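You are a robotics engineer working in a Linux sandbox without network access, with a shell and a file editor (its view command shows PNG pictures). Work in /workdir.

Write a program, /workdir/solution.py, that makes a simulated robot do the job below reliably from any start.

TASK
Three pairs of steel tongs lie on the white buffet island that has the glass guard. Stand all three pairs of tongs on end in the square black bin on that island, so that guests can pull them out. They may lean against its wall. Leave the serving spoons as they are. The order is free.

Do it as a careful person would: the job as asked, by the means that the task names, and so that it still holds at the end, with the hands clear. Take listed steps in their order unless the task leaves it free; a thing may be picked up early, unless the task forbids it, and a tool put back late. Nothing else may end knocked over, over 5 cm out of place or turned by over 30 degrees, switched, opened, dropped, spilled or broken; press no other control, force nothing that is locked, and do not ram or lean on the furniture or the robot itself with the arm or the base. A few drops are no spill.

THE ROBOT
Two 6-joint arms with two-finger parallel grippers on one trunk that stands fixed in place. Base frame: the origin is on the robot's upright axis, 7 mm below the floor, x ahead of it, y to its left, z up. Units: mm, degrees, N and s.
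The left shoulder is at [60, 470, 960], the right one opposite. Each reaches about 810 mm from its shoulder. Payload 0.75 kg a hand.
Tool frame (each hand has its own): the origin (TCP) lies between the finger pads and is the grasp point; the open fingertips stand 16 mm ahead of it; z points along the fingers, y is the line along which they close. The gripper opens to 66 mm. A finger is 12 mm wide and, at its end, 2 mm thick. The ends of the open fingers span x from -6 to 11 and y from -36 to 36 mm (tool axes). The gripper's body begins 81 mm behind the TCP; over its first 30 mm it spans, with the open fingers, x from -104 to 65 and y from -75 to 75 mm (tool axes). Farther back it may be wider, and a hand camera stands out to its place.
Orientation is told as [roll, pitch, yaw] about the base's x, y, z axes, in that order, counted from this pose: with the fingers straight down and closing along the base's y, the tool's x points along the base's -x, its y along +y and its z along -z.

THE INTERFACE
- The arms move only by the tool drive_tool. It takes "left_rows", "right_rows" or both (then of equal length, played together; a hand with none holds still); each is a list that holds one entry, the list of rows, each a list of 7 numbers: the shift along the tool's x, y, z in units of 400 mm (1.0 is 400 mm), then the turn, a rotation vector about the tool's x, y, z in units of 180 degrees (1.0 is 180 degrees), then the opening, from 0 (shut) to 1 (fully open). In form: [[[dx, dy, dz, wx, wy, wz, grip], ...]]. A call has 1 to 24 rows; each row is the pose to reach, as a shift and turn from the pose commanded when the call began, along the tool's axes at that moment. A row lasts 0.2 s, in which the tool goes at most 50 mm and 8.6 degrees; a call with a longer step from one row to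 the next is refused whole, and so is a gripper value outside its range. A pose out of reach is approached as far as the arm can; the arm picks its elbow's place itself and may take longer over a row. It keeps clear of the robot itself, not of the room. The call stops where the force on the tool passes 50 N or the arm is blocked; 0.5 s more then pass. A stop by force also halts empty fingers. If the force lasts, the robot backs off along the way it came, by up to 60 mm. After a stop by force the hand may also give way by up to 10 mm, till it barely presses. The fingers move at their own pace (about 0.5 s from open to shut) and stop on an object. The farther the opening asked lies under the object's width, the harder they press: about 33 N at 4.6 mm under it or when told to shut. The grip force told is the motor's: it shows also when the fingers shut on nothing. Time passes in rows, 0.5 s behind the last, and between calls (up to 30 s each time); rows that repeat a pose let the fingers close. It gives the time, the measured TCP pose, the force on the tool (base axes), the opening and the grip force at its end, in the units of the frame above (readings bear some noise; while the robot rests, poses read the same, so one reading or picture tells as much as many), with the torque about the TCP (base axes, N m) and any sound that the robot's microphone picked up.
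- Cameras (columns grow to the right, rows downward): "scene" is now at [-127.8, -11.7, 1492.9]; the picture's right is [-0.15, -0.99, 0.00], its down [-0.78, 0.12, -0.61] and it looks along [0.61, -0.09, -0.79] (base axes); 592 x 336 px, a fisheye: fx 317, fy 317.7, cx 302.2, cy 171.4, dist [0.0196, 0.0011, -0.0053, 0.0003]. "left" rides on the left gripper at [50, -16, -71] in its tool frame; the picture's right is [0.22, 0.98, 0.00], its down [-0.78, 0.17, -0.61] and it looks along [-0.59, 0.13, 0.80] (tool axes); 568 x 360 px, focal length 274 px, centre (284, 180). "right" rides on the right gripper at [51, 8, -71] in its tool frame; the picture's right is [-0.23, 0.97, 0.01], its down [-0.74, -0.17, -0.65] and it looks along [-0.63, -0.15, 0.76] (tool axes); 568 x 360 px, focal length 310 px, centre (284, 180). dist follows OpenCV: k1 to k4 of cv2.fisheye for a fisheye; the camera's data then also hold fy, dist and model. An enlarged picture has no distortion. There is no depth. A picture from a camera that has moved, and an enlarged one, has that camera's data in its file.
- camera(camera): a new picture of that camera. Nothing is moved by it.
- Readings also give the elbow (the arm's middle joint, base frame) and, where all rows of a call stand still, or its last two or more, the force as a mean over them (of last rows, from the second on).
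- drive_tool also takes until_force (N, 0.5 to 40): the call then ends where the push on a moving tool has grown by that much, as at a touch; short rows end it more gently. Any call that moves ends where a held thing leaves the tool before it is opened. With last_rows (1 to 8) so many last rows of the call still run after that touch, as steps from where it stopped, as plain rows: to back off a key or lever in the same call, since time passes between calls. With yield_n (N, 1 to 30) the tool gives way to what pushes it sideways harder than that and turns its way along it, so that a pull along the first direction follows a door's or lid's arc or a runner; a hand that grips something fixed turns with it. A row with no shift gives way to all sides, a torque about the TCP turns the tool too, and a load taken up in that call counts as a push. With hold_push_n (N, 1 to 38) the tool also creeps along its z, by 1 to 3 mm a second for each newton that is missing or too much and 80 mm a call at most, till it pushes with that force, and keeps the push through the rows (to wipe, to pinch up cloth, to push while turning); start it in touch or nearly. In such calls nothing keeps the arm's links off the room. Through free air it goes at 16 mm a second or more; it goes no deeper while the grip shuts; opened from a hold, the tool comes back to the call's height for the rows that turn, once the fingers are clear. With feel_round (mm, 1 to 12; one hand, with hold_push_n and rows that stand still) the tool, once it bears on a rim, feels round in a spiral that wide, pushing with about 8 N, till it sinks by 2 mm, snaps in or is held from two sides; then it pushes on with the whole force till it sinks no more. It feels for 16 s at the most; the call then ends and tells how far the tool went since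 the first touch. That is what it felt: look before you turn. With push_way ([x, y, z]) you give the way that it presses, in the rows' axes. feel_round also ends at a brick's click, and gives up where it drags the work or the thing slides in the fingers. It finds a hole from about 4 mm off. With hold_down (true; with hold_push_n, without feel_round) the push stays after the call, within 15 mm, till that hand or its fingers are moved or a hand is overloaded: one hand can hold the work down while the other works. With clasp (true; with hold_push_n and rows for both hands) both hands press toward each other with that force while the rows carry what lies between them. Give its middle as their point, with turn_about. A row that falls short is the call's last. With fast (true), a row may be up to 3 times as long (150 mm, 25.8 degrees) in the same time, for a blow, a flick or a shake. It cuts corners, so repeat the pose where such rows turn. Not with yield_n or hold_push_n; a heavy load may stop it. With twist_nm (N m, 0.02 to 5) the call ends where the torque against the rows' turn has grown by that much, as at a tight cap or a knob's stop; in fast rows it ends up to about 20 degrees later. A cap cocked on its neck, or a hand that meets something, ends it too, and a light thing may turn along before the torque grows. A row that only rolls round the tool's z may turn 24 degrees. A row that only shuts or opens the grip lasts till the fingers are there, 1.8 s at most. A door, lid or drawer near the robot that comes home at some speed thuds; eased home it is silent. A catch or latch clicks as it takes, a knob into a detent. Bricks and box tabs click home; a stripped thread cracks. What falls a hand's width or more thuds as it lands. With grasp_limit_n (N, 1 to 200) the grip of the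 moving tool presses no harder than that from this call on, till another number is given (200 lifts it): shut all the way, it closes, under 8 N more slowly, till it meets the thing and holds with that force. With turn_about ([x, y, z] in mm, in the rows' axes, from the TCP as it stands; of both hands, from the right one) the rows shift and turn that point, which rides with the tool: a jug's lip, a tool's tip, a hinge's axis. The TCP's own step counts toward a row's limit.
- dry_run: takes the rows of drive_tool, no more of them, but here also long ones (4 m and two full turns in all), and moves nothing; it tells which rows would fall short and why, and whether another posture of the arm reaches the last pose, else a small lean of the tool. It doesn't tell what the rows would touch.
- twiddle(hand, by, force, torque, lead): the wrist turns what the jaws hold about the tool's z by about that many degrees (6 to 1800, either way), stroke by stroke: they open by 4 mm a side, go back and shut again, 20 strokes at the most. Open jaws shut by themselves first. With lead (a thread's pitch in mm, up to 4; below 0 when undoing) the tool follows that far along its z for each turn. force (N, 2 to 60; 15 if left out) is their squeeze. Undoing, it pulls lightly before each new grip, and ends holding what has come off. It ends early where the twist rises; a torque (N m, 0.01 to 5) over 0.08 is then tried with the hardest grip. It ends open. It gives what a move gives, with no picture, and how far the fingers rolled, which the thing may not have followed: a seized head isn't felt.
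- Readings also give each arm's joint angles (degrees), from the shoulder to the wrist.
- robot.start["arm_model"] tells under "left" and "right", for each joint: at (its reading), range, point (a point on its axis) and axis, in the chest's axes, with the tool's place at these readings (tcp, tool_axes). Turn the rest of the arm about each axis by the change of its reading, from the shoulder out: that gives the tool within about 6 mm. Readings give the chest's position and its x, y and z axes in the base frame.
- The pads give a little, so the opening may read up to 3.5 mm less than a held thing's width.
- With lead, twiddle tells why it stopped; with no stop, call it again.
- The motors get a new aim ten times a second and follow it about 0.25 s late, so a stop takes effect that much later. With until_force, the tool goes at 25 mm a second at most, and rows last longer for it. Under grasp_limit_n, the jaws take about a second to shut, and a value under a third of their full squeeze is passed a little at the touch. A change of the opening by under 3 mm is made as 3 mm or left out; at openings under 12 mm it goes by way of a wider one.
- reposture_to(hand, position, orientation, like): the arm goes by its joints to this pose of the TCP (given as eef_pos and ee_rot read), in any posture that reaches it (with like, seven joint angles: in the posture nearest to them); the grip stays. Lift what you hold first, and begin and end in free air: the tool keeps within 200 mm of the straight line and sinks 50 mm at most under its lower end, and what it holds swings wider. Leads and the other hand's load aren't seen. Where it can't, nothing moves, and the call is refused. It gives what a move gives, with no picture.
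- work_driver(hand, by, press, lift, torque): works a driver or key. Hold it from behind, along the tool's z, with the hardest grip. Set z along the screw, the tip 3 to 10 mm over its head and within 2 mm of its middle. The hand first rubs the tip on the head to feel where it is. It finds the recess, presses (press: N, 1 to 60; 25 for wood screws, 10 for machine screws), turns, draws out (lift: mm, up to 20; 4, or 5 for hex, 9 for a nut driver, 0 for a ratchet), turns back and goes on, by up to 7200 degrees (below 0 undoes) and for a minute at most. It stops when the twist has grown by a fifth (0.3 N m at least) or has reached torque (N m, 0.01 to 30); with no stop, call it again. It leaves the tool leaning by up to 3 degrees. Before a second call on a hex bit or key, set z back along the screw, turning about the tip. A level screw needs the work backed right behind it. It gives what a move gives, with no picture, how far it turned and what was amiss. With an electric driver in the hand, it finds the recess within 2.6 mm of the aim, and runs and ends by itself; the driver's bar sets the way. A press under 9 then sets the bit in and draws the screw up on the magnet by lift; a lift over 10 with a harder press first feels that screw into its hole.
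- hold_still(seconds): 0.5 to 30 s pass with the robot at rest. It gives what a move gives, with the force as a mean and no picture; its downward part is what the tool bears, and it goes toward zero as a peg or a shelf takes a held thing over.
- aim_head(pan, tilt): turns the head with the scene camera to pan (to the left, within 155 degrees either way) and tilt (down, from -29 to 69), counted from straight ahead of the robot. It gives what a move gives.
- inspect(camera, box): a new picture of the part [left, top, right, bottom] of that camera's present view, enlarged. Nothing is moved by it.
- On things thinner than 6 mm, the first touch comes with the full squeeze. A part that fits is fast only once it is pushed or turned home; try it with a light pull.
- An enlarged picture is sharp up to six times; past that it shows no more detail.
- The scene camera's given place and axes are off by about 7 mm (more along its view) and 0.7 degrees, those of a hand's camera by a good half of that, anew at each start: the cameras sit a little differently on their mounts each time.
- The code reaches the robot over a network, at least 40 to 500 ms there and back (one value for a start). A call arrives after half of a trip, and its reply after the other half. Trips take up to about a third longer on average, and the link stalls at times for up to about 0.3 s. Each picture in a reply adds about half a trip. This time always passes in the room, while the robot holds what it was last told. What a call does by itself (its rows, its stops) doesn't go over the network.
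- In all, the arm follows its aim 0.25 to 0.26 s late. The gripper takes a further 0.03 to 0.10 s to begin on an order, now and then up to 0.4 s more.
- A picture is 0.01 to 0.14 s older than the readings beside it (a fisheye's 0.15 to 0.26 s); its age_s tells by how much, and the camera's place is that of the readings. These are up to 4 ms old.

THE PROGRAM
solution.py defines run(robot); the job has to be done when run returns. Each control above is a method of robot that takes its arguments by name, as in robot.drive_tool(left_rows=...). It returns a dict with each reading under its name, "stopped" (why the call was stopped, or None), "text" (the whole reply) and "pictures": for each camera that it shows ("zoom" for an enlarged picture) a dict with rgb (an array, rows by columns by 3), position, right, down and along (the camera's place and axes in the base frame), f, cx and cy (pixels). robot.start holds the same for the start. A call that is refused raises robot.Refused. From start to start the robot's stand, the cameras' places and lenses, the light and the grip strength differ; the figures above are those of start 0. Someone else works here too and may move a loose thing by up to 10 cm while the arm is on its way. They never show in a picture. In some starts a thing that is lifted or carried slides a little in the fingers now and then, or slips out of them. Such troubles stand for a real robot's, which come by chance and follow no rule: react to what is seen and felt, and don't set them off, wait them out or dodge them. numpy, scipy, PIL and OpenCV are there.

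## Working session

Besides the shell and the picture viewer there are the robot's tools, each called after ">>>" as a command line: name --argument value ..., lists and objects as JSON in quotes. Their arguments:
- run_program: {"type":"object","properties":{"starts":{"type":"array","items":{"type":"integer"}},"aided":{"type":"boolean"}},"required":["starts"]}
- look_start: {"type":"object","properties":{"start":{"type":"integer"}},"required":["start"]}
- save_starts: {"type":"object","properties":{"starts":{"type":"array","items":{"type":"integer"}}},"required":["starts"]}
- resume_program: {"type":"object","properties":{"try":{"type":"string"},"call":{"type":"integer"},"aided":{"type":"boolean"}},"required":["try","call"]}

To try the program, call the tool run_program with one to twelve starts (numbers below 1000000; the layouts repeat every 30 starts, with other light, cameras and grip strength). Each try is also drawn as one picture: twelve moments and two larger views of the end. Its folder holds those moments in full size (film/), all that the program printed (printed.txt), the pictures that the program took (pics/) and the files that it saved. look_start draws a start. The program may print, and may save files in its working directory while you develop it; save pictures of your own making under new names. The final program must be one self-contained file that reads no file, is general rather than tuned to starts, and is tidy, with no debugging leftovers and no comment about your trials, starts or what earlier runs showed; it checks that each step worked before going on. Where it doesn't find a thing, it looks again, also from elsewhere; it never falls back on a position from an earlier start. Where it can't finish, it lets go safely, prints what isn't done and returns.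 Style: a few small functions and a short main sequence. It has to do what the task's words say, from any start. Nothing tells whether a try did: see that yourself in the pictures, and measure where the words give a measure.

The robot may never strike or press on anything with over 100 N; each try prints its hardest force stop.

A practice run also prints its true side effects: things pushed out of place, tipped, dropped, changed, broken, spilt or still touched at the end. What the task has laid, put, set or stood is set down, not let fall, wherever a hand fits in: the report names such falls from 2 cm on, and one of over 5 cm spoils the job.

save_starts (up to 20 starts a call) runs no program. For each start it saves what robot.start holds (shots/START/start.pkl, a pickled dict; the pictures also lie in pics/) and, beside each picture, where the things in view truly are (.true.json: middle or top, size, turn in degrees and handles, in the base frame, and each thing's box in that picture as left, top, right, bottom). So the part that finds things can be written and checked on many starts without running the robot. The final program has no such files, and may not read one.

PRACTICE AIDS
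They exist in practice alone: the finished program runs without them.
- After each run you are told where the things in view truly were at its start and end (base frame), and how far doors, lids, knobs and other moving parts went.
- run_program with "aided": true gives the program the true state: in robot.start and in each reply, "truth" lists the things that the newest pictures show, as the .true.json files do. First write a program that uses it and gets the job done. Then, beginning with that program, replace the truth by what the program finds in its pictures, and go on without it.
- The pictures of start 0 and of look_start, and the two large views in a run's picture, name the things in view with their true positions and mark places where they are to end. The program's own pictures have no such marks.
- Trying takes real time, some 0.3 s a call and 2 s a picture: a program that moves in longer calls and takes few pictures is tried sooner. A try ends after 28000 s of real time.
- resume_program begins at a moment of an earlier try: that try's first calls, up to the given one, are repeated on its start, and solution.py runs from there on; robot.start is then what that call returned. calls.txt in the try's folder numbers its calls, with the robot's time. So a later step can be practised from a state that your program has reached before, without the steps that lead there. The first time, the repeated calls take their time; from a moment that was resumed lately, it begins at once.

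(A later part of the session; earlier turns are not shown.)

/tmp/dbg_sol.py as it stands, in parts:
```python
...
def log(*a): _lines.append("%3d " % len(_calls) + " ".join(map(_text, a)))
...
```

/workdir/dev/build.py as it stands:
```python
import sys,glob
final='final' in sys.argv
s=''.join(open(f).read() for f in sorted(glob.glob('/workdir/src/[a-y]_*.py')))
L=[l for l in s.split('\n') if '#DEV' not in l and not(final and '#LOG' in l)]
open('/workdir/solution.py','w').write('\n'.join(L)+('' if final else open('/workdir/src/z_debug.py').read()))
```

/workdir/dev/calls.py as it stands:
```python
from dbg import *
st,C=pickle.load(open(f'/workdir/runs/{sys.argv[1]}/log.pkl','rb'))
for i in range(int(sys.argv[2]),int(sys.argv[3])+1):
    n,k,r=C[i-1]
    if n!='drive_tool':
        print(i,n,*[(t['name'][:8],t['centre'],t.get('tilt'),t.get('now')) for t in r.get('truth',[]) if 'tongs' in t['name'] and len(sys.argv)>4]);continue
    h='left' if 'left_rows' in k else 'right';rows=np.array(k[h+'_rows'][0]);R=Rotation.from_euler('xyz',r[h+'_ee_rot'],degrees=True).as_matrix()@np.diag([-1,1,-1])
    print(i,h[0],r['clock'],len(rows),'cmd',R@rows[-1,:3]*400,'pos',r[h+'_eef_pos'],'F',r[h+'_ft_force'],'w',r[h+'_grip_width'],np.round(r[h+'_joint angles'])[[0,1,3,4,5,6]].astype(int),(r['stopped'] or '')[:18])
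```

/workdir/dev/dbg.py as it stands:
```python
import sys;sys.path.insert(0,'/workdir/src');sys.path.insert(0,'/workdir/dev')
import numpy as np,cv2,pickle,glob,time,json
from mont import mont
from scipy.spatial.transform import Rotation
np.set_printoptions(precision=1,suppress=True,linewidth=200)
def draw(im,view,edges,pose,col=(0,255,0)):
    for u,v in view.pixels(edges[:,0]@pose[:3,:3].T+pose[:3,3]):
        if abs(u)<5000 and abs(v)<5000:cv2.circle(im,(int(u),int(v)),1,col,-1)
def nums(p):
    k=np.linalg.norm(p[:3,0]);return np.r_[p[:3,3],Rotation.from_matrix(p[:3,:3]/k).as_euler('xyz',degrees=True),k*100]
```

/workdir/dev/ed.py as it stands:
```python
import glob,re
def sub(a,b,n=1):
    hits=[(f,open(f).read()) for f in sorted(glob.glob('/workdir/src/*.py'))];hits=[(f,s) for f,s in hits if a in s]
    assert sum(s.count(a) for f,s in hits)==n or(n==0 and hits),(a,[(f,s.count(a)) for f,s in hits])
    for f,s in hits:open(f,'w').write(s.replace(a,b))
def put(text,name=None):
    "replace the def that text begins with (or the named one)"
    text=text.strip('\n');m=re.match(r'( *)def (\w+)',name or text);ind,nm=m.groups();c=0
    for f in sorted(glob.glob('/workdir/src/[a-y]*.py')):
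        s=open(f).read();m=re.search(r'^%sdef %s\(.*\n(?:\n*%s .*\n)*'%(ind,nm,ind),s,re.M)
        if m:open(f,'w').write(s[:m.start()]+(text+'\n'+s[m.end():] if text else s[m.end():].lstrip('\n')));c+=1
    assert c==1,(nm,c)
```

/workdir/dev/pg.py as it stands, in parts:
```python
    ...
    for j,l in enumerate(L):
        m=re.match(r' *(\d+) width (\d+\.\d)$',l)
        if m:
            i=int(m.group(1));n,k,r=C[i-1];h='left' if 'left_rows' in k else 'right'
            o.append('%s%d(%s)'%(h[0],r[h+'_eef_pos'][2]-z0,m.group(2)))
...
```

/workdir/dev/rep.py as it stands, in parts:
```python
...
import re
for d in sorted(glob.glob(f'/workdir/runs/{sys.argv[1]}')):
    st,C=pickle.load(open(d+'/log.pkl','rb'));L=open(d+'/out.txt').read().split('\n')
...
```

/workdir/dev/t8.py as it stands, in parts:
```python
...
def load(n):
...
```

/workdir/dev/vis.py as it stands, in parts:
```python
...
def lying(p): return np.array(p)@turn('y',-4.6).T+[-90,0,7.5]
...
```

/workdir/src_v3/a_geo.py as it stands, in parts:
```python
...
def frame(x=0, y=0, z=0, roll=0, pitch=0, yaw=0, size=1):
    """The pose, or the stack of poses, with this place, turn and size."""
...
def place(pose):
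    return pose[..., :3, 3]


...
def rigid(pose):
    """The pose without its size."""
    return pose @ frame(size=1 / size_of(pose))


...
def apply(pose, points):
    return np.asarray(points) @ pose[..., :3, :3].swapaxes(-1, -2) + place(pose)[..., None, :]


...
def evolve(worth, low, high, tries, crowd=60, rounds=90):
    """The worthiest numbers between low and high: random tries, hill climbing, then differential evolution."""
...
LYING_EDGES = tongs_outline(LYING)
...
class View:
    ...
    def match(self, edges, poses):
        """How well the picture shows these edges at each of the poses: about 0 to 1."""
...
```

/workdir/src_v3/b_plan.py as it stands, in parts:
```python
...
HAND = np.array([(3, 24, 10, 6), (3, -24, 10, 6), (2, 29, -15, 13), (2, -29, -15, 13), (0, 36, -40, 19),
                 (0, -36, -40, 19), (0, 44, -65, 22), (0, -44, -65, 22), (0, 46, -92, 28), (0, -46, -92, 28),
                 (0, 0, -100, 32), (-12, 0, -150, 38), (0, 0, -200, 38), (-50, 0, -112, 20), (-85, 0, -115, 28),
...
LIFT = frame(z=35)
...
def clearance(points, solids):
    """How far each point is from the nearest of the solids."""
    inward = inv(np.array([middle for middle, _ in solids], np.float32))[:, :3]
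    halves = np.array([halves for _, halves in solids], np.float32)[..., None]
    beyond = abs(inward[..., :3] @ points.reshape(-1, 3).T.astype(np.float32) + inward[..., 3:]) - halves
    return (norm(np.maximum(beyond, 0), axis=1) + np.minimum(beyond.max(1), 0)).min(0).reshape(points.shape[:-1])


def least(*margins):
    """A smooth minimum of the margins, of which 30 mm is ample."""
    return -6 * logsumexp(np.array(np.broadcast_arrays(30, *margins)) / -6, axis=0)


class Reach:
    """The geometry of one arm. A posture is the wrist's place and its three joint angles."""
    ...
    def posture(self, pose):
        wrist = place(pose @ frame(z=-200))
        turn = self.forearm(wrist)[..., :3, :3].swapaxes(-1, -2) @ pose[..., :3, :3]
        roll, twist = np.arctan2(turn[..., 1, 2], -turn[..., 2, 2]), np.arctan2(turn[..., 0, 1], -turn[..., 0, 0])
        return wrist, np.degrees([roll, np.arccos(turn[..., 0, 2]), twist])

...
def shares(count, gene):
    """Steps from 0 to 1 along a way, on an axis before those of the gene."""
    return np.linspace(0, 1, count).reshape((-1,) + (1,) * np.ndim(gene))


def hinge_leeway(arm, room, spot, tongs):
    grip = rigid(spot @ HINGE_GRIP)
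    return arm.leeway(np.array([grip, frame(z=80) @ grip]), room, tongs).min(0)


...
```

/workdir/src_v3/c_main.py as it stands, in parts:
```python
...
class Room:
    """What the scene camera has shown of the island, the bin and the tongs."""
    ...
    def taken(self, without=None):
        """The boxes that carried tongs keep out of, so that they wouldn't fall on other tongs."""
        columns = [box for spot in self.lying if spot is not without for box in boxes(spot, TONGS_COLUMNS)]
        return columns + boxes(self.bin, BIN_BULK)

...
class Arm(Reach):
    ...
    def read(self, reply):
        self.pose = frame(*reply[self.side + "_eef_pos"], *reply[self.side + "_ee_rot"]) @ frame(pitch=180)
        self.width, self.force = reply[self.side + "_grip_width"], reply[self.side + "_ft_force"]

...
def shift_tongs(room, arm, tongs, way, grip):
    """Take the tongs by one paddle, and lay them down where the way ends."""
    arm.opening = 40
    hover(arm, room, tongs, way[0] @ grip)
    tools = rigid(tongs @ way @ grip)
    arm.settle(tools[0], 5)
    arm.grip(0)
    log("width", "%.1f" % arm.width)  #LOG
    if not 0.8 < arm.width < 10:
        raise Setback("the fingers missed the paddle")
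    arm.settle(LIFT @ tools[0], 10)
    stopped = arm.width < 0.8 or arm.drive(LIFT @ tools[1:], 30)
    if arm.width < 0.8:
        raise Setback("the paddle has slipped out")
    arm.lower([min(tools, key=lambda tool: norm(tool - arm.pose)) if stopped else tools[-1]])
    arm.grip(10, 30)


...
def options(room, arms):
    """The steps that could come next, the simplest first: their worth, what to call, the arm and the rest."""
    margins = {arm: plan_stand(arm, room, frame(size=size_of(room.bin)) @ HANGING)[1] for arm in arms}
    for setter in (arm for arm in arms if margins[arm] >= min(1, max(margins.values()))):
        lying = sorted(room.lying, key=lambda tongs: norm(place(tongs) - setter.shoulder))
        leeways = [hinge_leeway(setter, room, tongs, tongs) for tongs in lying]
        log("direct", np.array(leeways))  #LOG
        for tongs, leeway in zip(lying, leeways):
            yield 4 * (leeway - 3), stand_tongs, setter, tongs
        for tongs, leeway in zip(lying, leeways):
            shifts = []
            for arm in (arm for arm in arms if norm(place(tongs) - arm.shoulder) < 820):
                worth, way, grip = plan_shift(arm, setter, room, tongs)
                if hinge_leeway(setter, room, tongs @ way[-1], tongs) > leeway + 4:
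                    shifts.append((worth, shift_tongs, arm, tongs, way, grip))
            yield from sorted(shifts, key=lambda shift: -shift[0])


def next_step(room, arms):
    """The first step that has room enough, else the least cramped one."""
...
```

```bash
cd /workdir/dev && grep -n "def plan_shift" -A34 ../src/b_plan.py | tail -10 && cat > tw.py <<'E'
# tw.py RUN... : the shift plans at each survey, without and with a twisted grip
from dbg import *
import builtins;builtins.log=lambda *a:None;builtins.show=lambda *a:None
from c_main import *
import b_plan
def rooms(run):
    st,C=pickle.load(open(f'/workdir/runs/{run}/log.pkl','rb'))
    arms={h:Reach(np.add(st["chest position"], st["arm_model"][h]["point"][1])) for h in('right','left')}
    for i,(n,k,r) in enumerate(C):
        for tag,_,P,eye in r.get('shown',[]):
            if 'island' in tag:isl,eye0=P[1],eye
            if 'survey' in tag:
                R=Room(None);R.island=frame(*(eye-eye0))@isl;R.bin=P[0]
                R.lying=[p for p in P[1:] if norm(place(p-P[0]))>70];R.standing=[p for p in P[1:] if norm(place(p-P[0]))<=70]
                yield i+1,R,arms
def plan(arm, setter, room, tongs, T):
    brink = min(room.inland(apply(tongs, LYING_EDGES[::9, 0])).min(), 30) - 15
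    def motion(flip, side, twist, along, lean, x, y, turn, bow):
        paddle = frame(along, 27.8 * np.sign(side), 12)
        grip = paddle @ frame(roll=180, pitch=lean, yaw=180 * (flip > 0)) @ frame(-4, 0, -16)
        share = shares(9, x)
        swing = bow * share * (1 - share)
        spots = frame(x * share - y * swing, y * share + x * swing, yaw=turn * share)
        return spots @ paddle @ frame(z=abs(side) * (1 - share) / 6, roll=-side * (1 - share),yaw=twist*(1-share)) @ inv(paddle), grip
    def margins(*genes):
        way, grip = motion(*genes)
        way = tongs @ np.concatenate([way[:1], LIFT @ way, way[-1:]])
        points = apply(way[2:], LYING_EDGES[::9, 0])
        free, inland = clearance(points, room.taken(tongs)).min(-1), room.inland(points).min(-1)
        leeway = arm.leeway(rigid(way @ grip), room, tongs).min(0)
        return (least(leeway, free.min(0) + 10, inland.min(0) - brink),
                least(hinge_leeway(setter, room, way[-1], tongs), free[-1], inland[-1] / 2))
    def worth(flip, side, twist, along, lean, x, y, turn, bow):
        now, then = margins(flip, side, twist, along, lean, x, y, turn, bow)
        effort = 2 * (flip > 0) + abs(side) / 8 + abs(twist)/5+ abs(lean) / 20 + np.hypot(x, y) / 100 + abs(turn) / 90
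        return least(now, then) + 3 * np.minimum(now - 5, 0) - effort
    genes = evolve(worth, (-1, -40,-T, 42, -52, -300, -300, -180, -2), (1, 40,T, 62, 55, 300, 300, 180, 2), 6000, 100)
    return worth(*genes),genes,np.array(margins(*genes))
if __name__=='__main__':
  for run in sys.argv[1:]:
    for i,R,arms in rooms(run):
        if len(R.lying)!=1:continue
        t=R.lying[0]
        if hinge_leeway(arms['right'],R,t,t)>3:continue
        print(run,i,nums(t))
        for T in (0,25,25,35,35,45):
            w,g,m=plan(arms['right'],arms['right'],R,t,T);print('   ',T,'%.0f'%w,g.round(0),m)
E
python3 tw.py 022_start133 018_start73 018_start103
```

```text
116-
117-    genes = evolve(worth, (-1, -40, 42, -52, -300, -300, -180, -2), (1, 40, 62, 55, 300, 300, 180, 2), 6000, 100)
118-    log("shift plan", arm.side, genes, np.array(margins(*genes)))  #LOG
119-    return (worth(*genes), *motion(*genes))
120-
121-
122-def plan_stand(arm, room, load):
123-    """The tool's way down into the bin with tongs that have their feet at load from it, and its margin."""
124-    middle = facing(place(room.bin), arm.shoulder) @ frame(size=size_of(load))
125-    entry, slot, lean_wanted = SLOTS[len(room.standing)]
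022_start133 152 [ 706.1 -168.1  896.4    0.     0.    94.2   91.4]
    0 -13 [ -0.  31.   0.  62. -51. -56.  13. -39.   1.] [ 2.5 18.8]
    25 -4 [ -1.  38.   6.  58. -49. -69.  16. -41.   1.] [ 5.8 21.1]
    25 -4 [ -1.  38.   6.  62. -50. -71.  16. -41.   1.] [ 5.8 21.3]
    35 -4 [ -1.  38.   6.  53. -50. -76.   6. -45.   1.] [ 5.9 21.3]
    35 -4 [ -1.  38.   6.  58. -49. -73.  16. -43.   1.] [ 5.8 21.3]
    45 -5 [  -1.   38.    7.   43.  -50. -141.   71.  -27.    1.] [ 6.  22.9]
018_start73 164 [ 708.  -161.2  898.5    0.     0.    94.1   90.2]
    0 -16 [ -1.  33.   0.  62. -51. -66.  16. -40.   1.] [ 1.8 20.6]
    25 -6 [  -1.   40.    8.   44.  -49. -131.   20.  -52.    1.] [ 5.  22.8]
    25 -6 [ -1.  40.   8.  42. -48. -79.  -5. -46.   0.] [ 5.  20.9]
    35 -6 [ -1.  40.   8.  45. -49. -88.   5. -45.   1.] [ 5.  22.5]
    35 -6 [  -0.   40.    8.   44.  -49. -110.   -8.  -53.    0.] [ 5.  22.6]
    45 -6 [ -1.  40.   7.  56. -49. -95.  16. -45.   1.] [ 5.  22.7]
018_start103 192 [ 699.7 -160.9  901.5    0.     0.    96.2   91.7]
    0 -38 [ -1.  30.   0.  62. -52. -36.  18. -32.   1.] [-3.9 16.2]
    25 -41 [  0.  31.   2.  42.  55. -51.   7. -37.   1.] [-3.9 17.4]
    25 -19 [  -1.   40.    8.   49.  -52. -186.   26.  -40.    0.] [ 1.9 22.9]
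    35 -18 [ -1.  40.   8.  49. -52. -82.   0. -45.   1.] [ 1.9 21.8]
    35 -41 [  0.  31.   2.  50.  55. -40.  12. -34.   1.] [-3.9 16. ]
    45 -18 [ -1.  40.   8.  44. -52. -97. -10. -47.   1.] [ 1.9 20.9]
```

```bash
cd /workdir/dev && cat > tw2.py <<'E'
from tw import *
for run in sys.argv[1:]:
  for i,R,arms in rooms(run):
    if len(R.lying)!=1:continue
    t=R.lying[0];arm=arms['right']
    if hinge_leeway(arm,R,t,t)>-50:continue
    print(run,i,nums(t),nums(R.bin))
    def tool(p,roll,twist,along,lean,flip):
        paddle = frame(along, 27.8 * p, 12)
        return rigid(t@paddle@frame(roll=-roll,yaw=twist)@frame(roll=180, pitch=lean, yaw=180 * (flip > 0)) @ frame(-4, 0, -16))
    for p in (1,-1):
      for rl,rh,T in ((0,40,0),(0,40,45),(0,0,45),(0,10,30),(0,15,30),(0,20,30),(0,20,20),(0,30,20),(0,60,10)):
        def w(*g):
            T_=tool(p,*g);return np.minimum(arm.leeway(T_,R,t),arm.leeway(LIFT@T_,R,t))
        g=evolve(w,(rl,-T,42,-52,-1),(rh,T,62,55,1),3000);P=tool(p,*g)
        wr,a=arm.posture(LIFT@P)
        print('  paddle',p,(rh,T),g.round(0),'leeway %.0f'%w(*g),'span %.0f'%norm(wr-arm.shoulder),a)
E
python3 tw2.py 022_start133 018_start103
```

```text
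022_start133 152 [ 706.1 -168.1  896.4    0.     0.    94.2   91.4] [ 507.3 -196.7  896.4    0.     0.    99.5   92.9]
  paddle 1 (40, 0) [ 30.   0.  62. -49.  -0.] leeway 2 span 598 [49.2 59.8 76. ]
  paddle 1 (40, 45) [ 40.  15.  42. -39.  -0.] leeway 5 span 599 [46.5 62.5 62.1]
  paddle 1 (0, 45) [  0. -23.  53.  55.   0.] leeway -1 span 600 [ 47.7  61.8 -64.5]
  paddle 1 (10, 30) [  0. -23.  53.  55.   1.] leeway -1 span 600 [ 47.7  61.9 -64.5]
  paddle 1 (15, 30) [  0. -23.  53.  55.   1.] leeway -1 span 600 [ 47.7  61.9 -64.5]
  paddle 1 (20, 30) [  0. -23.  53.  55.   1.] leeway -1 span 600 [ 47.7  61.8 -64.5]
  paddle 1 (20, 20) [20. -6. 42. 55.  1.] leeway -1 span 601 [ 52.2  64.6 -93.7]
  paddle 1 (30, 20) [29.  0. 43. 55.  1.] leeway 2 span 599 [  56.1   64.3 -107.7]
  paddle 1 (60, 10) [ 37.  10.  42. -44.  -1.] leeway 5 span 599 [49.4 63.1 64.8]
  paddle -1 (40, 0) [40.  0. 42. 34.  1.] leeway -18 span 614 [ 26.   57.6 -90.6]
  paddle -1 (40, 45) [ 35. -15.  42.  53.   1.] leeway 7 span 601 [ 46.9  47.2 -97.8]
  paddle -1 (0, 45) [  0. -44.  42.  55.   1.] leeway -2 span 606 [ 31.6  51.6 -39.4]
  paddle -1 (10, 30) [ 10. -30.  42.  55.   1.] leeway -20 span 615 [ 37.5  57.4 -58.8]
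  paddle -1 (15, 30) [ 15. -30.  42.  55.   1.] leeway -4 span 607 [ 35.3  54.5 -61.3]
  paddle -1 (20, 30) [ 20. -28.  42.  55.   1.] leeway 3 span 603 [ 38.4  48.6 -71.3]
  paddle -1 (20, 20) [ 20. -20.  42.  55.   1.] leeway -25 span 617 [ 42.2  58.6 -75.8]
  paddle -1 (30, 20) [ 30. -19.  42.  55.   1.] leeway 6 span 602 [ 44.7  47.7 -89.7]
  paddle -1 (60, 10) [ 39. -10.  42.  50.   1.] leeway 5 span 602 [  46.1   48.1 -102.6]
018_start103 192 [ 699.7 -160.9  901.5    0.     0.    96.2   91.7] [ 510.4 -191.7  901.5    0.     0.   100.6   91.9]
  paddle 1 (40, 0) [ 30.   0.  62. -52.  -0.] leeway -4 span 601 [51.9 63.7 75.4]
  paddle 1 (40, 45) [ 40.  12.  42. -46.  -1.] leeway 1 span 601 [53.4 65.9 59.6]
  paddle 1 (0, 45) [  0. -21.  45.  55.   1.] leeway -8 span 604 [ 48.3  67.5 -65.2]
  paddle 1 (10, 30) [  0. -21.  45.  55.   1.] leeway -8 span 604 [ 48.3  67.5 -65.1]
  paddle 1 (15, 30) [  0. -21.  45.  55.   1.] leeway -8 span 604 [ 48.3  67.5 -65.1]
  paddle 1 (20, 30) [ 20.  -5.  42. -52.  -1.] leeway -7 span 604 [48.6 68.6 89. ]
  paddle 1 (20, 20) [ 20.  -5.  42. -52.  -1.] leeway -7 span 604 [48.6 68.6 89. ]
  paddle 1 (30, 20) [ 30.   2.  42. -52.  -1.] leeway -3 span 602 [52.9 67.2 73.3]
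  paddle 1 (60, 10) [ 39.  10.  42. -48.  -1.] leeway 1 span 601 [54.4 66.1 60.5]
  paddle -1 (40, 0) [40.  0. 42. 32.  1.] leeway -17 span 614 [ 25.3  58.7 -90.7]
  paddle -1 (40, 45) [ 35. -15.  42.  53.   0.] leeway 6 span 600 [ 47.6  48.  -99. ]
  paddle -1 (0, 45) [  0. -43.  42.  55.   1.] leeway -2 span 606 [ 32.5  54.6 -40.1]
  paddle -1 (10, 30) [ 10. -30.  42.  55.   1.] leeway -20 span 615 [ 38.3  58.7 -59.8]
  paddle -1 (15, 30) [ 15. -30.  42.  55.   1.] leeway -4 span 607 [ 36.2  55.7 -62.4]
  paddle -1 (20, 30) [ 20. -27.  42.  55.   1.] leeway 2 span 604 [ 39.3  50.9 -72.5]
  paddle -1 (20, 20) [ 20. -20.  42.  55.   1.] leeway -25 span 618 [ 42.9  59.9 -76.7]
  paddle -1 (30, 20) [ 30. -19.  42.  55.   1.] leeway 5 span 602 [ 46.1  48.9 -91.3]
  paddle -1 (60, 10) [ 39. -10.  42.  50.   1.] leeway 5 span 601 [  46.2   48.9 -103.4]
```

```bash
cd /workdir; cmp solution.py final_v3.py && echo same; awk '$1>=96 && $1<=122' runs/023_start144/out.txt | cut -c1-170; echo; awk '$1>=30 && $1<=46' runs/023_start153/out.txt | cut -c1-170; cd dev; python3 calls.py 023_start144 109 118 | cut -c1-220
```

```text
same
 96 creep [-1 0 1] 0.20 [-17 8 -2]
 97 creep [0 -1 1] 0.00 [-17 9 1]
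 97 lowered [0 -1 1]
 99 travel [0 0 0 0 -9 0] 27
103 bin [548 -14 905 0 0 121 86] 0.71 moved 0.73
103 lying [314 282 0 0 0 180 85] 0.79
103 lying [154 139 0 0 0 89 87] 0.60
103 lying [292 247 0 0 0 -178 84] 0.29
103 stand plan right [-18 -5 0 4 0 20 185] 11
103 stand plan left [36 -5 0 5 9 20 185] 5
103 direct [24 -587]
103 travel [-1 0 0 2 0 0] 28
105 settled 0.00 [6 -4 -1] [1 1 0]
106 bin [549 -14 905 0 0 121 86] 0.53 moved 1.09
107 sight [-3 -5 2 -1 1 -2 100] 0.82 143
107 offset [5 4 3]
108 settled 1.00 [-1 4 -1] [0 -1 1]
109 sight [1 0 -1 1 1 1 100] 0.90 81
109 offset [8 4 3]
110 creep [-1 -1 14] 21 [-14 -25 -4]
111 creep [1 2 -2] 16 [1 4 10]
112 creep [1 2 -2] 0.00 [4 10 5]
112 lowered [1 2 -2]
113    ! S heard: thud|stopped in row 5 (right hand): the held thing left the tool; the commanded pose is now the measured one
113 width 16
114 settled 1.00 [7 1 -8] [0 1 0]
114 stand plan right [-18 -5 0 5 1 20 185] 11
114 travel [-4 3 -1 20 -26 50] 21
117 settled 1.00 [0 2 -1] [0 0 0]
119 bin [552 -16 908 0 0 121 86] 0.72 moved 0.13
119    fit [-4 -1 0 0 0 -1 87] 0.29 [-1 2 2 1 -2 -3 100] 0.59
119    fit [2 -1 0 0 -18 -1 87] 0.25 [6 5 0 2 6 -6 100] 0.55
119    fit [-2 -1 -2 0 -43 0 87] 0.20 [-4 4 -1 1 -6 -1 100] 0.10
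119    fit [-2 0 -3 -1 -79 1 87] 0.17 [-6 6 28 0 -1 0 100] 0.19
119 in hand [-5 1 2 1 -2 -4 87] 1.18 15
119 stand plan right [-18 -5 0 3 3 20 185] 9
119 settled 0.00 [5 1 -3] [-1 2 4]
120 creep [0 0 1] 20 [20 24 14]
121 creep [-3 2 -1] 20 [14 19 7]
122 creep [1 0 -5] 22 [18 22 8]

 31 settled 0.00 [7 -2 -1] [1 1 0]
 32 bin [547 -30 898 0 0 132 99] 0.63 moved 0.12
 33 sight [-3 3 7 -2 2 2 100] 0.82 154
 33 offset [10 4 14]
 34 settled 1.00 [-3 3 2] [0 -1 1]
 35 sight [0 1 -3 0 0 0 100] 0.90 85
 35 offset [10 4 12]
 36 creep [-1 0 21] 20 [-10 -23 -2]
 37 creep [1 0 2] 19 [2 5 6]
 38 creep [1 1 -4] 6 [1 8 11]
 39 creep [1 1 -4] 0.10 [-6 -14 2]
 39 lowered [1 1 -4]
 40    ! S stopped in row 4 (right hand): the held thing left the tool; the commanded pose is now the measured one
 40 width 24
 41    ! - heard: thud
 41 settled 1.00 [9 -2 -10] [1 1 0]
 41 stand plan right [-1 -32 0 -4 14 17 185] 10
 41 travel [-9 13 2 40 -17 18] 20
 46 settled 3 [3 -1 4] [0 0 0]
109 camera
110 r 214.1 7 cmd [ 3.8 -4.3 -0. ] pos [418.4, 105.4, 933.9] F [-14.1, -25.1, -3.7] w 57.7 [  62   49   45  -16   52 -153] 
111 r 216.2 7 cmd [0.7 0.6 0. ] pos [420.3, 107.7, 918.2] F [0.8, 4.1, 9.6] w 57.7 [  62   50   46  -16   49 -152] 
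112 r 218.4 7 cmd [-1.2 -1.7 -0. ] pos [420.3, 107.6, 918.2] F [4.2, 10.2, 4.7] w 57.7 [  62   50   47  -17   49 -152] 
113 r 221.1 7 cmd [0. 0. 0.] pos [415.8, 108.5, 917.7] F [-5.6, -9.9, -2.0] w 16.4 [  62   49   47  -16   49 -152] stopped in row 5 (
114 r 222.6 3 cmd [ 3.6 -1.7 52.4] pos [418.3, 106.0, 960.0] F [-8.2, -13.4, -6.4] w 15.6 [  62   49   39  -15   58 -155] 
115 r 228.9 22 cmd [ -31.8 -149.2  -43.2] pos [436.7, 130.0, 1106.7] F [14.5, 24.3, 4.7] w 15.6 [ 58  38  45   0  34 -26] 
116 r 232.4 12 cmd [ -34.3 -195.3   40.2] pos [525.9, -27.1, 1203.2] F [-1.6, -2.4, -8.3] w 15.3 [ 50  32  35 -25  59  27] 
117 r 233.4 1 cmd [-1.5 -1.5  8.3] pos [525.9, -30.0, 1211.3] F [-0.9, -2.8, -9.6] w 15.3 [ 50  32  34 -25  60  27] 
118 camera
```

```bash
cd /workdir/dev && python3 - <<'E'
from ed import *
put('''
def plan_shift(arm, setter, room, tongs, side):
    """How the arm can take the tongs by the paddle on that side and lay them where the setter gets at their hinge."""
    brink = min(room.inland(apply(tongs, LYING_EDGES[::9, 0])).min(), 30) - 15

    def motion(flip, roll, twist, along, lean, x, y, turn, bow):
        paddle = frame(along, 27.8 * side, 12)
        grip = paddle @ frame(roll=180, pitch=lean, yaw=180 * (flip > 0)) @ frame(-4, 0, -16)
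        share = shares(9, x)
        swing = bow * share * (1 - share)
        spots = frame(x * share - y * swing, y * share + x * swing, yaw=turn * share)
        askew = frame(z=abs(roll) * (1 - share) / 6, roll=-side * roll * (1 - share), yaw=twist * (1 - share))
        return spots @ paddle @ askew @ inv(paddle), grip

    def margins(*genes):
        way, grip = motion(*genes)
        way = tongs @ np.concatenate([way[:1], LIFT @ way, way[-1:]])
        points = apply(way[2:], LYING_EDGES[::9, 0])
        free, inland = clearance(points, room.taken(tongs)).min(-1), room.inland(points).min(-1)
        leeway = arm.leeway(rigid(way @ grip), room, tongs).min(0)
        return (least(leeway, free.min(0) + 10, inland.min(0) - brink),
                least(hinge_leeway(setter, room, way[-1], tongs), free[-1], inland[-1] / 2))

    def worth(flip, roll, twist, along, lean, x, y, turn, bow):
        now, then = margins(flip, roll, twist, along, lean, x, y, turn, bow)
        awkward = 2 * (flip > 0) + np.maximum(roll / 8, -roll / 6) + abs(twist) / 5 + abs(lean) / 20
        return least(now, then) + 3 * np.minimum(now - 5, 0) - awkward - np.hypot(x, y) / 100 - abs(turn) / 90

    low, high = (-1, -35, -20, 42, -52, -300, -300, -180, -2), (1, 40, 20, 62, 55, 300, 300, 180, 2)
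    genes = evolve(worth, low, high, 4000, 80)
    log("shift plan", arm.side, side, genes, np.array(margins(*genes)), worth(*genes))  #LOG
    return (worth(*genes), *motion(*genes))
''')
sub('''            for arm in (arm for arm in arms if norm(place(tongs) - arm.shoulder) < 820):
                worth, way, grip = plan_shift(arm, setter, room, tongs)''','''            for arm, side in product((arm for arm in arms if norm(place(tongs) - arm.shoulder) < 820), (1, -1)):
                worth, way, grip = plan_shift(arm, setter, room, tongs, side)''')
sub("(0, 46, -92, 28), (0, -46, -92, 28)","(0, 50, -92, 28), (0, -50, -92, 28)")
E
cat > tw3.py <<'E'
from tw import *
import b_plan,c_main
from multiprocessing import Pool
def job(run):
    out=[]
    for i,R,arms in rooms(run):
        if not R.lying or len(R.lying)+len(R.standing)!=3:continue
        L=[]
        b_plan.log=lambda *a:L.append(a) if a[0]=='shift plan' else None
        c_main.log=lambda *a:None
        for h in arms:arms[h].side=h
        t0=time.process_time()
        try:s=next_step(R,list(arms.values()))
        except Setback as e:out.append(f'{run} {i} {e}');continue
        if s[0] is stand_tongs:continue
        b=max(L,key=lambda a:a[-1])
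        out.append('%s %d n%d %s %d %s %s %.0f (%d plans %.0fs)'%(run[9:],i,len(R.lying),b[1],b[2],b[3].round().astype(int),b[4].round(),b[5],len(L),time.process_time()-t0))
    return out
runs=[d.split('/')[-1] for g in sys.argv[1:] for d in sorted(glob.glob('/workdir/runs/'+g))]
with Pool(4) as p:
    for o in p.imap(job,runs):print('\n'.join(o),flush=True)
E
nproc; OMP_NUM_THREADS=1 OPENBLAS_NUM_THREADS=1 python3 tw3.py 022_start133 018_start73 018_start103 018_start43 023_start150 022_start137 022_start134 023_start144 023_start153
```

```text
2
133 8 n3 right -1 [  0  -2  -1  42  35  77  -4 -50   0] [ 9. 12.] 0 (4 plans 5s)
133 72 n2 left 1 [ -1  13   3  53  54 106 138 -36  -1] [7. 5.] -5 (12 plans 12s)
133 92 n2 right 1 [  1   3   0  42  43   2 -29 -64  -2] [16. 16.] 6 (4 plans 5s)
133 152 n1 right 1 [ -1  40   9  44 -49 -72   5 -43   1] [ 5. 20.] -6 (4 plans 5s)
73 8 n3 right 1 [  0   1   0  47  38  69 -14 -51   1] [10. 11.] 1 (4 plans 5s)
73 27 n3 right 1 [  0   0   0  42  48  -2 -47 -37  -2] [20. 15.] 7 (4 plans 5s)
73 83 n2 left 1 [  0  17   1  55  49 107 136 -36   0] [7. 6.] -5 (12 plans 12s)
73 106 n2 right -1 [  0  -1   2  42  45  30 -52 -30  -1] [17. 20.] 8 (4 plans 5s)
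73 164 n1 right -1 [  1 -35 -17  42  55 -59  39 -31   0] [ 6. 21.] -9 (4 plans 5s)
103 29 n3 right 1 [  1   0   0  51  40  66 -17 -53   0] [ 9. 10.] -0 (20 plans 20s)
103 48 n3 right 1 [  1   0   0  43  47  12 -41 -32  -2] [20. 15.] 7 (4 plans 5s)
103 110 n2 right -1 [  0 -35 -15  42 -50 -79  26 -43   0] [ 4. 22.] -11 (12 plans 12s)
103 131 n2 right 1 [  0   0   6  42  48  31 -47 -28  -2] [20. 19.] 8 (4 plans 5s)
103 192 n1 right -1 [  0 -35 -14  42 -50 -71  24 -39   0] [ 5. 22.] -8 (4 plans 5s)
43 8 n3 left 1 [ -1   0  -1  49  45  75  18 -38  -1] [6. 6.] -2 (20 plans 19s)
43 28 n3 right 1 [  0   0   0  42  47   7 -33 -34  -2] [19. 14.] 6 (4 plans 5s)
43 87 n2 right -1 [ -1 -35 -16  42 -52 -61  29 -35   0] [ 3. 22.] -17 (12 plans 12s)
43 112 n2 right 1 [  1   0   4  43  48  29 -46 -28  -2] [20. 19.] 9 (4 plans 5s)
43 171 n1 right -1 [  1 -35 -17  42  55 -58  49 -30   0] [ 7. 22.] -9 (4 plans 5s)
150 8 n3 right 1 [ -1   0   0  62   2  94 -28 -56   0] [20. 16.] 11 (4 plans 5s)
150 22 n3 right 1 [ -1   0   0  62   0  48 -30 -33  -1] [20. 16.] 12 (4 plans 5s)
150 77 n2 left 1 [ -1   0   0  62  39  99 -13 -66  -1] [25. 21.] 14 (4 plans 5s)
150 139 n1 right 1 [  1  25   0  60 -12 234 202 -44   0] [12. 13.] -1 (2 plans 3s)
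137 8 n3 left 1 [ -1   0   0  62   2 108 -43 -90   0] [19. 17.] 11 (4 plans 5s)
137 72 n2 left -1 [  0   0   0  62   7 116  39 -88  -2] [24. 22.] 16 (4 plans 5s)
137 140 n1 left 1 [ -1   0   0  62  45 227 109 -91  -1] [24. 23.] 13 (4 plans 5s)
134 8 n3 right 1 [  0   0   0  46  19 105 -65 -94   0] [19. 17.] 8 (4 plans 5s)
134 65 n2 right 1 [  0   4   0  62  24  69  35 -89  -2] [23. 22.] 12 (2 plans 3s)
134 127 n1 right 1 [  -1   -2    0   42  -44 -170   56  -37    1] [16. 23.] 9 (2 plans 3s)
144 8 n3 left 1 [ -1   0   0  62   5  97 -21 -61   0] [19. 16.] 11 (4 plans 5s)
144 74 n2 left 1 [ -1   0   0  62   6  59  71 -90  -2] [25. 20.] 15 (4 plans 5s)
144 139 n1 left 1 [  0   0   0  62  42 189 171 -90  -2] [25. 20.] 11 (2 plans 3s)
153 8 n3 left 1 [ -1   0   0  57   0  92 -46 -87   0] [18. 17.] 11 (4 plans 5s)
153 67 n2 left 1 [  0   0   0  62  15  82  50 -85  -2] [23. 21.] 14 (4 plans 5s)
153 129 n1 left 1 [ -1   0   0  62  45 180 121 -88  -2] [24. 21.] 12 (2 plans 3s)
```

```bash
cd /workdir/dev && python3 - <<'E'
from ed import *
sub("if not 0.8 < arm.width < 10:","if not 0.8 < arm.width < 20:")
E
python3 build.py
```

```text
(no output)
```

>>> run_program --starts '[43,73,103,163]' --aided true

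```text
start 43: the program ran to its end; ended at 525 s after 274 calls; force stops 0; side effects: none; picture: runs/025_start43/film.png
truly, at the start (base frame, mm): pastry tongs middle [493.0, -46.0, 906.0], turned 4.0 degrees; left peel bin middle [506.0, -200.0, 958.0], turned -81.0 degrees; pastry tongs middle [599.0, -72.0, 906.0], turned 5.0 degrees; pastry tongs middle [687.0, -175.0, 906.0], turned 5.0 degrees; tongs arm middle [530.0, -27.0, 907.0], turned to -0.0 degrees (shut 0.0, open 16.0)
truly, at the end (base frame, mm): pastry tongs middle [546.0, -209.0, 981.0], turned 88.0 degrees; left peel bin middle [507.0, -203.0, 958.0], turned -81.0 degrees; pastry tongs middle [514.0, -217.0, 981.0], turned 99.0 degrees; pastry tongs middle [490.0, -218.0, 982.0], turned 99.0 degrees; tongs arm middle [485.0, -185.0, 964.0], turned to 3.1 degrees (shut 0.0, open 16.0); tongs arm middle [508.0, -179.0, 964.0], turned to -0.0 degrees (shut 0.0, open 16.0); tongs arm middle [548.0, -171.0, 964.0], turned to -0.0 degrees (shut 0.0, open 16.0)
truly, parts that move: tongs arm turns from 0 (shut) to 16 (open) degrees: -0 at the start, -0 to -0 on the way, -0 at the end; tongs arm turns from 0 (shut) to 16 (open) degrees: -0 at the start, -0 to -0 on the way, -0 at the end; tongs arm turns from 0 (shut) to 16 (open) degrees: -0 at the start, -0 to -0 on the way, -0 at the end; tongs arm turns from 0 (shut) to 16 (open) degrees: -0 at the start, -0 to -0 on the way, -0 at the end; tongs arm turns from 0 (shut) to 16 (open) degrees: -0 at the start, -0 to -0 on the way, -0 at the end; tongs arm turns from 0 (shut) to 16 (open) degrees: -0 at the start, -0 to -0 on the way, -0 at the end; tongs arm turns from 0 (shut) to 16 (open) degrees: -0 at the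 start, -0 to -0 on the way, -0 at the end; tongs arm turns from 0 (shut) to 16 (open) degrees: -0 at the start, -0 to -0 on the way, -0 at the end
A step has to be done again: the paddle has slipped out.

start 73: the program ran to its end; ended at 475 s after 219 calls; force stops 0; side effects: none; picture: runs/025_start73/film.png
truly, at the start (base frame, mm): pastry tongs middle [492.0, -46.0, 906.0], turned 4.0 degrees; left peel bin middle [506.0, -200.0, 958.0], turned -81.0 degrees; pastry tongs middle [606.0, -71.0, 906.0], turned 3.0 degrees; pastry tongs middle [692.0, -175.0, 906.0], turned 4.0 degrees; tongs arm middle [529.0, -27.0, 907.0], turned to -0.0 degrees (shut 0.0, open 16.0)
truly, at the end (base frame, mm): pastry tongs middle [552.0, -220.0, 981.0], turned 118.0 degrees; left peel bin middle [506.0, -200.0, 958.0], turned -81.0 degrees; pastry tongs middle [507.0, -193.0, 981.0], turned 57.0 degrees; pastry tongs middle [477.0, -214.0, 981.0], turned 86.0 degrees; tongs arm middle [479.0, -176.0, 964.0], turned to -0.0 degrees (shut 0.0, open 16.0); tongs arm middle [534.0, -187.0, 964.0], turned to -0.0 degrees (shut 0.0, open 16.0); tongs arm middle [527.0, -161.0, 964.0], turned to -0.0 degrees (shut 0.0, open 16.0)
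truly, parts that move: tongs arm turns from 0 (shut) to 16 (open) degrees: -0 at the start, -0 to -0 on the way, -0 at the end; tongs arm turns from 0 (shut) to 16 (open) degrees: -0 at the start, -0 to -0 on the way, -0 at the end; tongs arm turns from 0 (shut) to 16 (open) degrees: -0 at the start, -0 to -0 on the way, -0 at the end; tongs arm turns from 0 (shut) to 16 (open) degrees: -0 at the start, -0 to -0 on the way, -0 at the end; tongs arm turns from 0 (shut) to 16 (open) degrees: -0 at the start, -0 to -0 on the way, -0 at the end; tongs arm turns from 0 (shut) to 16 (open) degrees: -0 at the start, -0 to -0 on the way, -0 at the end; tongs arm turns from 0 (shut) to 16 (open) degrees: -0 at the start, -0 to -0 on the way, -0 at the end; tongs arm turns from 0 (shut) to 16 (open) degrees: -0 at the start, -0 to -0 on the way, -0 at the end

start 103: the program ran to its end; ended at 522 s after 240 calls; force stops 0; side effects: none; picture: runs/025_start103/film.png
truly, at the start (base frame, mm): pastry tongs middle [485.0, -47.0, 906.0], turned 5.0 degrees; left peel bin middle [506.0, -200.0, 958.0], turned -81.0 degrees; pastry tongs middle [606.0, -71.0, 906.0], turned 3.0 degrees; pastry tongs middle [688.0, -175.0, 906.0], turned 5.0 degrees; tongs arm middle [522.0, -27.0, 907.0], turned to -0.0 degrees (shut 0.0, open 16.0)
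truly, at the end (base frame, mm): pastry tongs middle [548.0, -211.0, 981.0], turned 103.0 degrees; left peel bin middle [506.0, -200.0, 958.0], turned -81.0 degrees; pastry tongs middle [507.0, -197.0, 981.0], turned 74.0 degrees; pastry tongs middle [477.0, -212.0, 981.0], turned 86.0 degrees; tongs arm middle [479.0, -173.0, 964.0], turned to -0.0 degrees (shut 0.0, open 16.0); tongs arm middle [518.0, -160.0, 964.0], turned to -0.0 degrees (shut 0.0, open 16.0); tongs arm middle [539.0, -173.0, 964.0], turned to -0.0 degrees (shut 0.0, open 16.0)
truly, parts that move: tongs arm turns from 0 (shut) to 16 (open) degrees: -0 at the start, -0 to -0 on the way, -0 at the end; tongs arm turns from 0 (shut) to 16 (open) degrees: -0 at the start, -0 to -0 on the way, -0 at the end; tongs arm turns from 0 (shut) to 16 (open) degrees: -0 at the start, -0 to -0 on the way, -0 at the end; tongs arm turns from 0 (shut) to 16 (open) degrees: -0 at the start, -0 to -0 on the way, -0 at the end; tongs arm turns from 0 (shut) to 16 (open) degrees: -0 at the start, -0 to -0 on the way, -0 at the end; tongs arm turns from 0 (shut) to 16 (open) degrees: -0 at the start, -0 to -0 on the way, -0 at the end; tongs arm turns from 0 (shut) to 16 (open) degrees: -0 at the start, -0 to -0 on the way, -0 at the end; tongs arm turns from 0 (shut) to 16 (open) degrees: -0 at the start, -0 to -0 on the way, -0 at the end

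start 163: the program ran to its end; ended at 446 s after 240 calls; force stops 0; side effects: none; picture: runs/025_start163/film.png
truly, at the start (base frame, mm): pastry tongs middle [486.0, -47.0, 906.0], turned 5.0 degrees; left peel bin middle [506.0, -200.0, 958.0], turned -81.0 degrees; pastry tongs middle [599.0, -72.0, 906.0], turned 5.0 degrees; pastry tongs middle [688.0, -175.0, 906.0], turned 5.0 degrees
truly, at the end (base frame, mm): pastry tongs middle [540.0, -196.0, 981.0], turned 110.0 degrees; left peel bin middle [506.0, -200.0, 958.0], turned -81.0 degrees; pastry tongs middle [510.0, -207.0, 981.0], turned 91.0 degrees; pastry tongs middle [475.0, -224.0, 981.0], turned 80.0 degrees; tongs arm middle [481.0, -186.0, 964.0], turned to -0.0 degrees (shut 0.0, open 16.0); tongs arm middle [509.0, -169.0, 964.0], turned to -0.0 degrees (shut 0.0, open 16.0); tongs arm middle [527.0, -160.0, 964.0], turned to -0.0 degrees (shut 0.0, open 16.0)
truly, parts that move: tongs arm turns from 0 (shut) to 16 (open) degrees: -0 at the start, -0 to -0 on the way, -0 at the end; tongs arm turns from 0 (shut) to 16 (open) degrees: -0 at the start, -0 to -0 on the way, -0 at the end; tongs arm turns from 0 (shut) to 16 (open) degrees: -0 at the start, -0 to 0.1 on the way, -0 at the end; tongs arm turns from 0 (shut) to 16 (open) degrees: -0 at the start, -0 to -0 on the way, -0 at the end; tongs arm turns from 0 (shut) to 16 (open) degrees: -0 at the start, -0 to -0 on the way, -0 at the end; tongs arm turns from 0 (shut) to 16 (open) degrees: -0 at the start, -0 to -0 on the way, -0 at the end; tongs arm turns from 0 (shut) to 16 (open) degrees: -0 at the start, -0 to -0 on the way, -0 at the end; tongs arm turns from 0 (shut) to 16 (open) degrees: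 -0 at the start, -0 to -0 on the way, -0 at the end
```

```bash
cd /workdir/dev && python3 rep.py '025*'; cat > sp.py <<'E'
# sp.py GLOB : the chosen shift plans and how they went
import sys,glob,re,pickle,numpy as np
for d in sorted(glob.glob(f'/workdir/runs/{sys.argv[1]}')):
    print(d[-12:]);plans=[];st,C=pickle.load(open(d+'/log.pkl','rb'))
    for l in open(d+'/out.txt').read().split('\n'):
        if 'shift plan' in l:plans.append(l)
        m=re.match(r' *(\d+) width (\d+\.\d)$',l)
        if m and plans:
            i=int(m.group(1));h='left' if 'left_rows' in C[i-1][1] else 'right'
            P=[p for p in plans if h in p and p[:3]==plans[-1][:3] and float(re.findall(r'\[(\S+) (\S+)\]',p)[0][1])>0] or plans
            print('  ',max(P,key=lambda p:float(p.split()[-1])).replace('shift plan ',''),'| w',[round(c[2].get(h+'_grip_width',-1)) for c in C[i-1:i+5]]);plans=[]
        if 'SETBACK' in l:print('  ',l)
E
python3 sp.py '025*'
```

```text
025_start103 240 tilts [0, 0, 0] bin moves [] min: bin 0.27 sight 0.72 hand 1.17 looks 3 lowers 10
      29 bin [512 -195 879 0 0 101 92] 0.70 moved 21
     195 search right [564 -282 1086 180 -40 -10 100] 29
025_start163 240 tilts [0, 0, 0] bin moves [] min: bin 0.3 sight 0.6 hand 1.14 looks 4 lowers 10
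      52    ! S stopped in row 4 (right hand): the held thing left the tool; the commanded pose is now the measured one
     190 search right [571 -288 1087 180 -44 -10 100] 29
     214 in hand [4 4 7 1 -21 -3 95] 1.21 17
     217 in hand [-1 4 7 0 -22 -3 95] 1.14 17
025_start43 274 tilts [0, 0, 2] bin moves [(201, 3)] min: bin 0.23 sight 0.61 hand 1.15 looks 3 lowers 11
     105    ! S stopped in row 2 (right hand): the held thing left the tool; the commanded pose is now the measured one
     105 SETBACK the paddle has slipped out
     231 search right [564 -292 1090 180 -43 -10 100] 29
025_start73 219 tilts [0, 0, 0] bin moves [] min: bin 0.32 sight 0.63 hand 1.09 looks 3 lowers 10
     174 search right [558 -289 1086 180 -40 -10 100] 29
025_start103
    29 right 1.00 [1 0 0 50 41 66 -18 -53 0] [8 10] -0.60 | w [2, 2, 2, 2, 2, 2]
    86 left 1.00 [-1 11 1 58 52 107 134 -37 -1] [8 6] -4 | w [2, 2, 2, 2, 2, 2]
   108 right 1.00 [1 0 5 42 48 32 -39 -28 -2] [19 19] 8 | w [5, 5, 5, 5, 5, 5]
   168 right -1.00 [-1 -35 -13 42 -50 -68 30 -33 0] [5 23] -7 | w [6, 6, 6, 4, 3, 3]
025_start163
     8 right 1.00 [0 0 0 49 37 75 -24 -55 0] [14 13] 4 | w [2, 2, 2, 2, 2, 2]
    79 left 1.00 [-1 5 1 58 55 112 121 -39 -1] [9 6] -2 | w [2, 2, 2, 2, 2, 2]
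   101 right 1.00 [0 0 4 42 48 29 -40 -28 -2] [20 19] 9 | w [5, 4, 4, 5, 4, 4]
   161 right -1.00 [1 -35 -15 42 55 -61 35 -31 0] [5 21] -10 | w [8, 7, 6, 6, 4, 2]
/025_start43
     8 left 1.00 [0 0 0 49 35 76 19 -37 0] [6 6] -1.23 | w [2, 2, 2, 2, 2, 2]
    28 right 1.00 [1 0 0 42 47 6 -34 -39 -2] [19 14] 7 | w [4, 4, 4, 4, 4, 4]
    89 right -1.00 [1 -35 -17 42 54 -78 32 -37 0] [5 23] -12 | w [7, 6, 6, 6, 0, 45]
   105 SETBACK the paddle has slipped out
   111 right -1.00 [-1 -24 2 42 -50 -89 -16 -14 0] [6 23] -3 | w [5, 5, 5, 5, 5, 4]
   145 left 1.00 [-1 9 0 62 55 93 137 2 -1] [5 -15] -21 | w [2, 2, 2, 2, 2, 2]
   166 right 1.00 [1 2 0 46 44 3 -50 -65 -2] [18 16] 7 | w [4, 4, 4, 4, 4, 4]
/025_start73
     8 right 1.00 [0 0 0 51 40 70 -12 -51 0] [10 11] 1.02 | w [2, 2, 2, 2, 2, 2]
    65 left 1.00 [-1 17 13 47 45 105 137 -35 0] [9 4] -7 | w [2, 2, 2, 2, 2, 2]
    88 right 1.00 [1 0 5 42 48 33 -40 -28 -2] [19 18] 8 | w [4, 4, 4, 4, 4, 4]
   148 right -1.00 [1 -35 -16 42 55 -62 39 -32 0] [8 22] -8 | w [7, 7, 5, 5, 4, 3]
```

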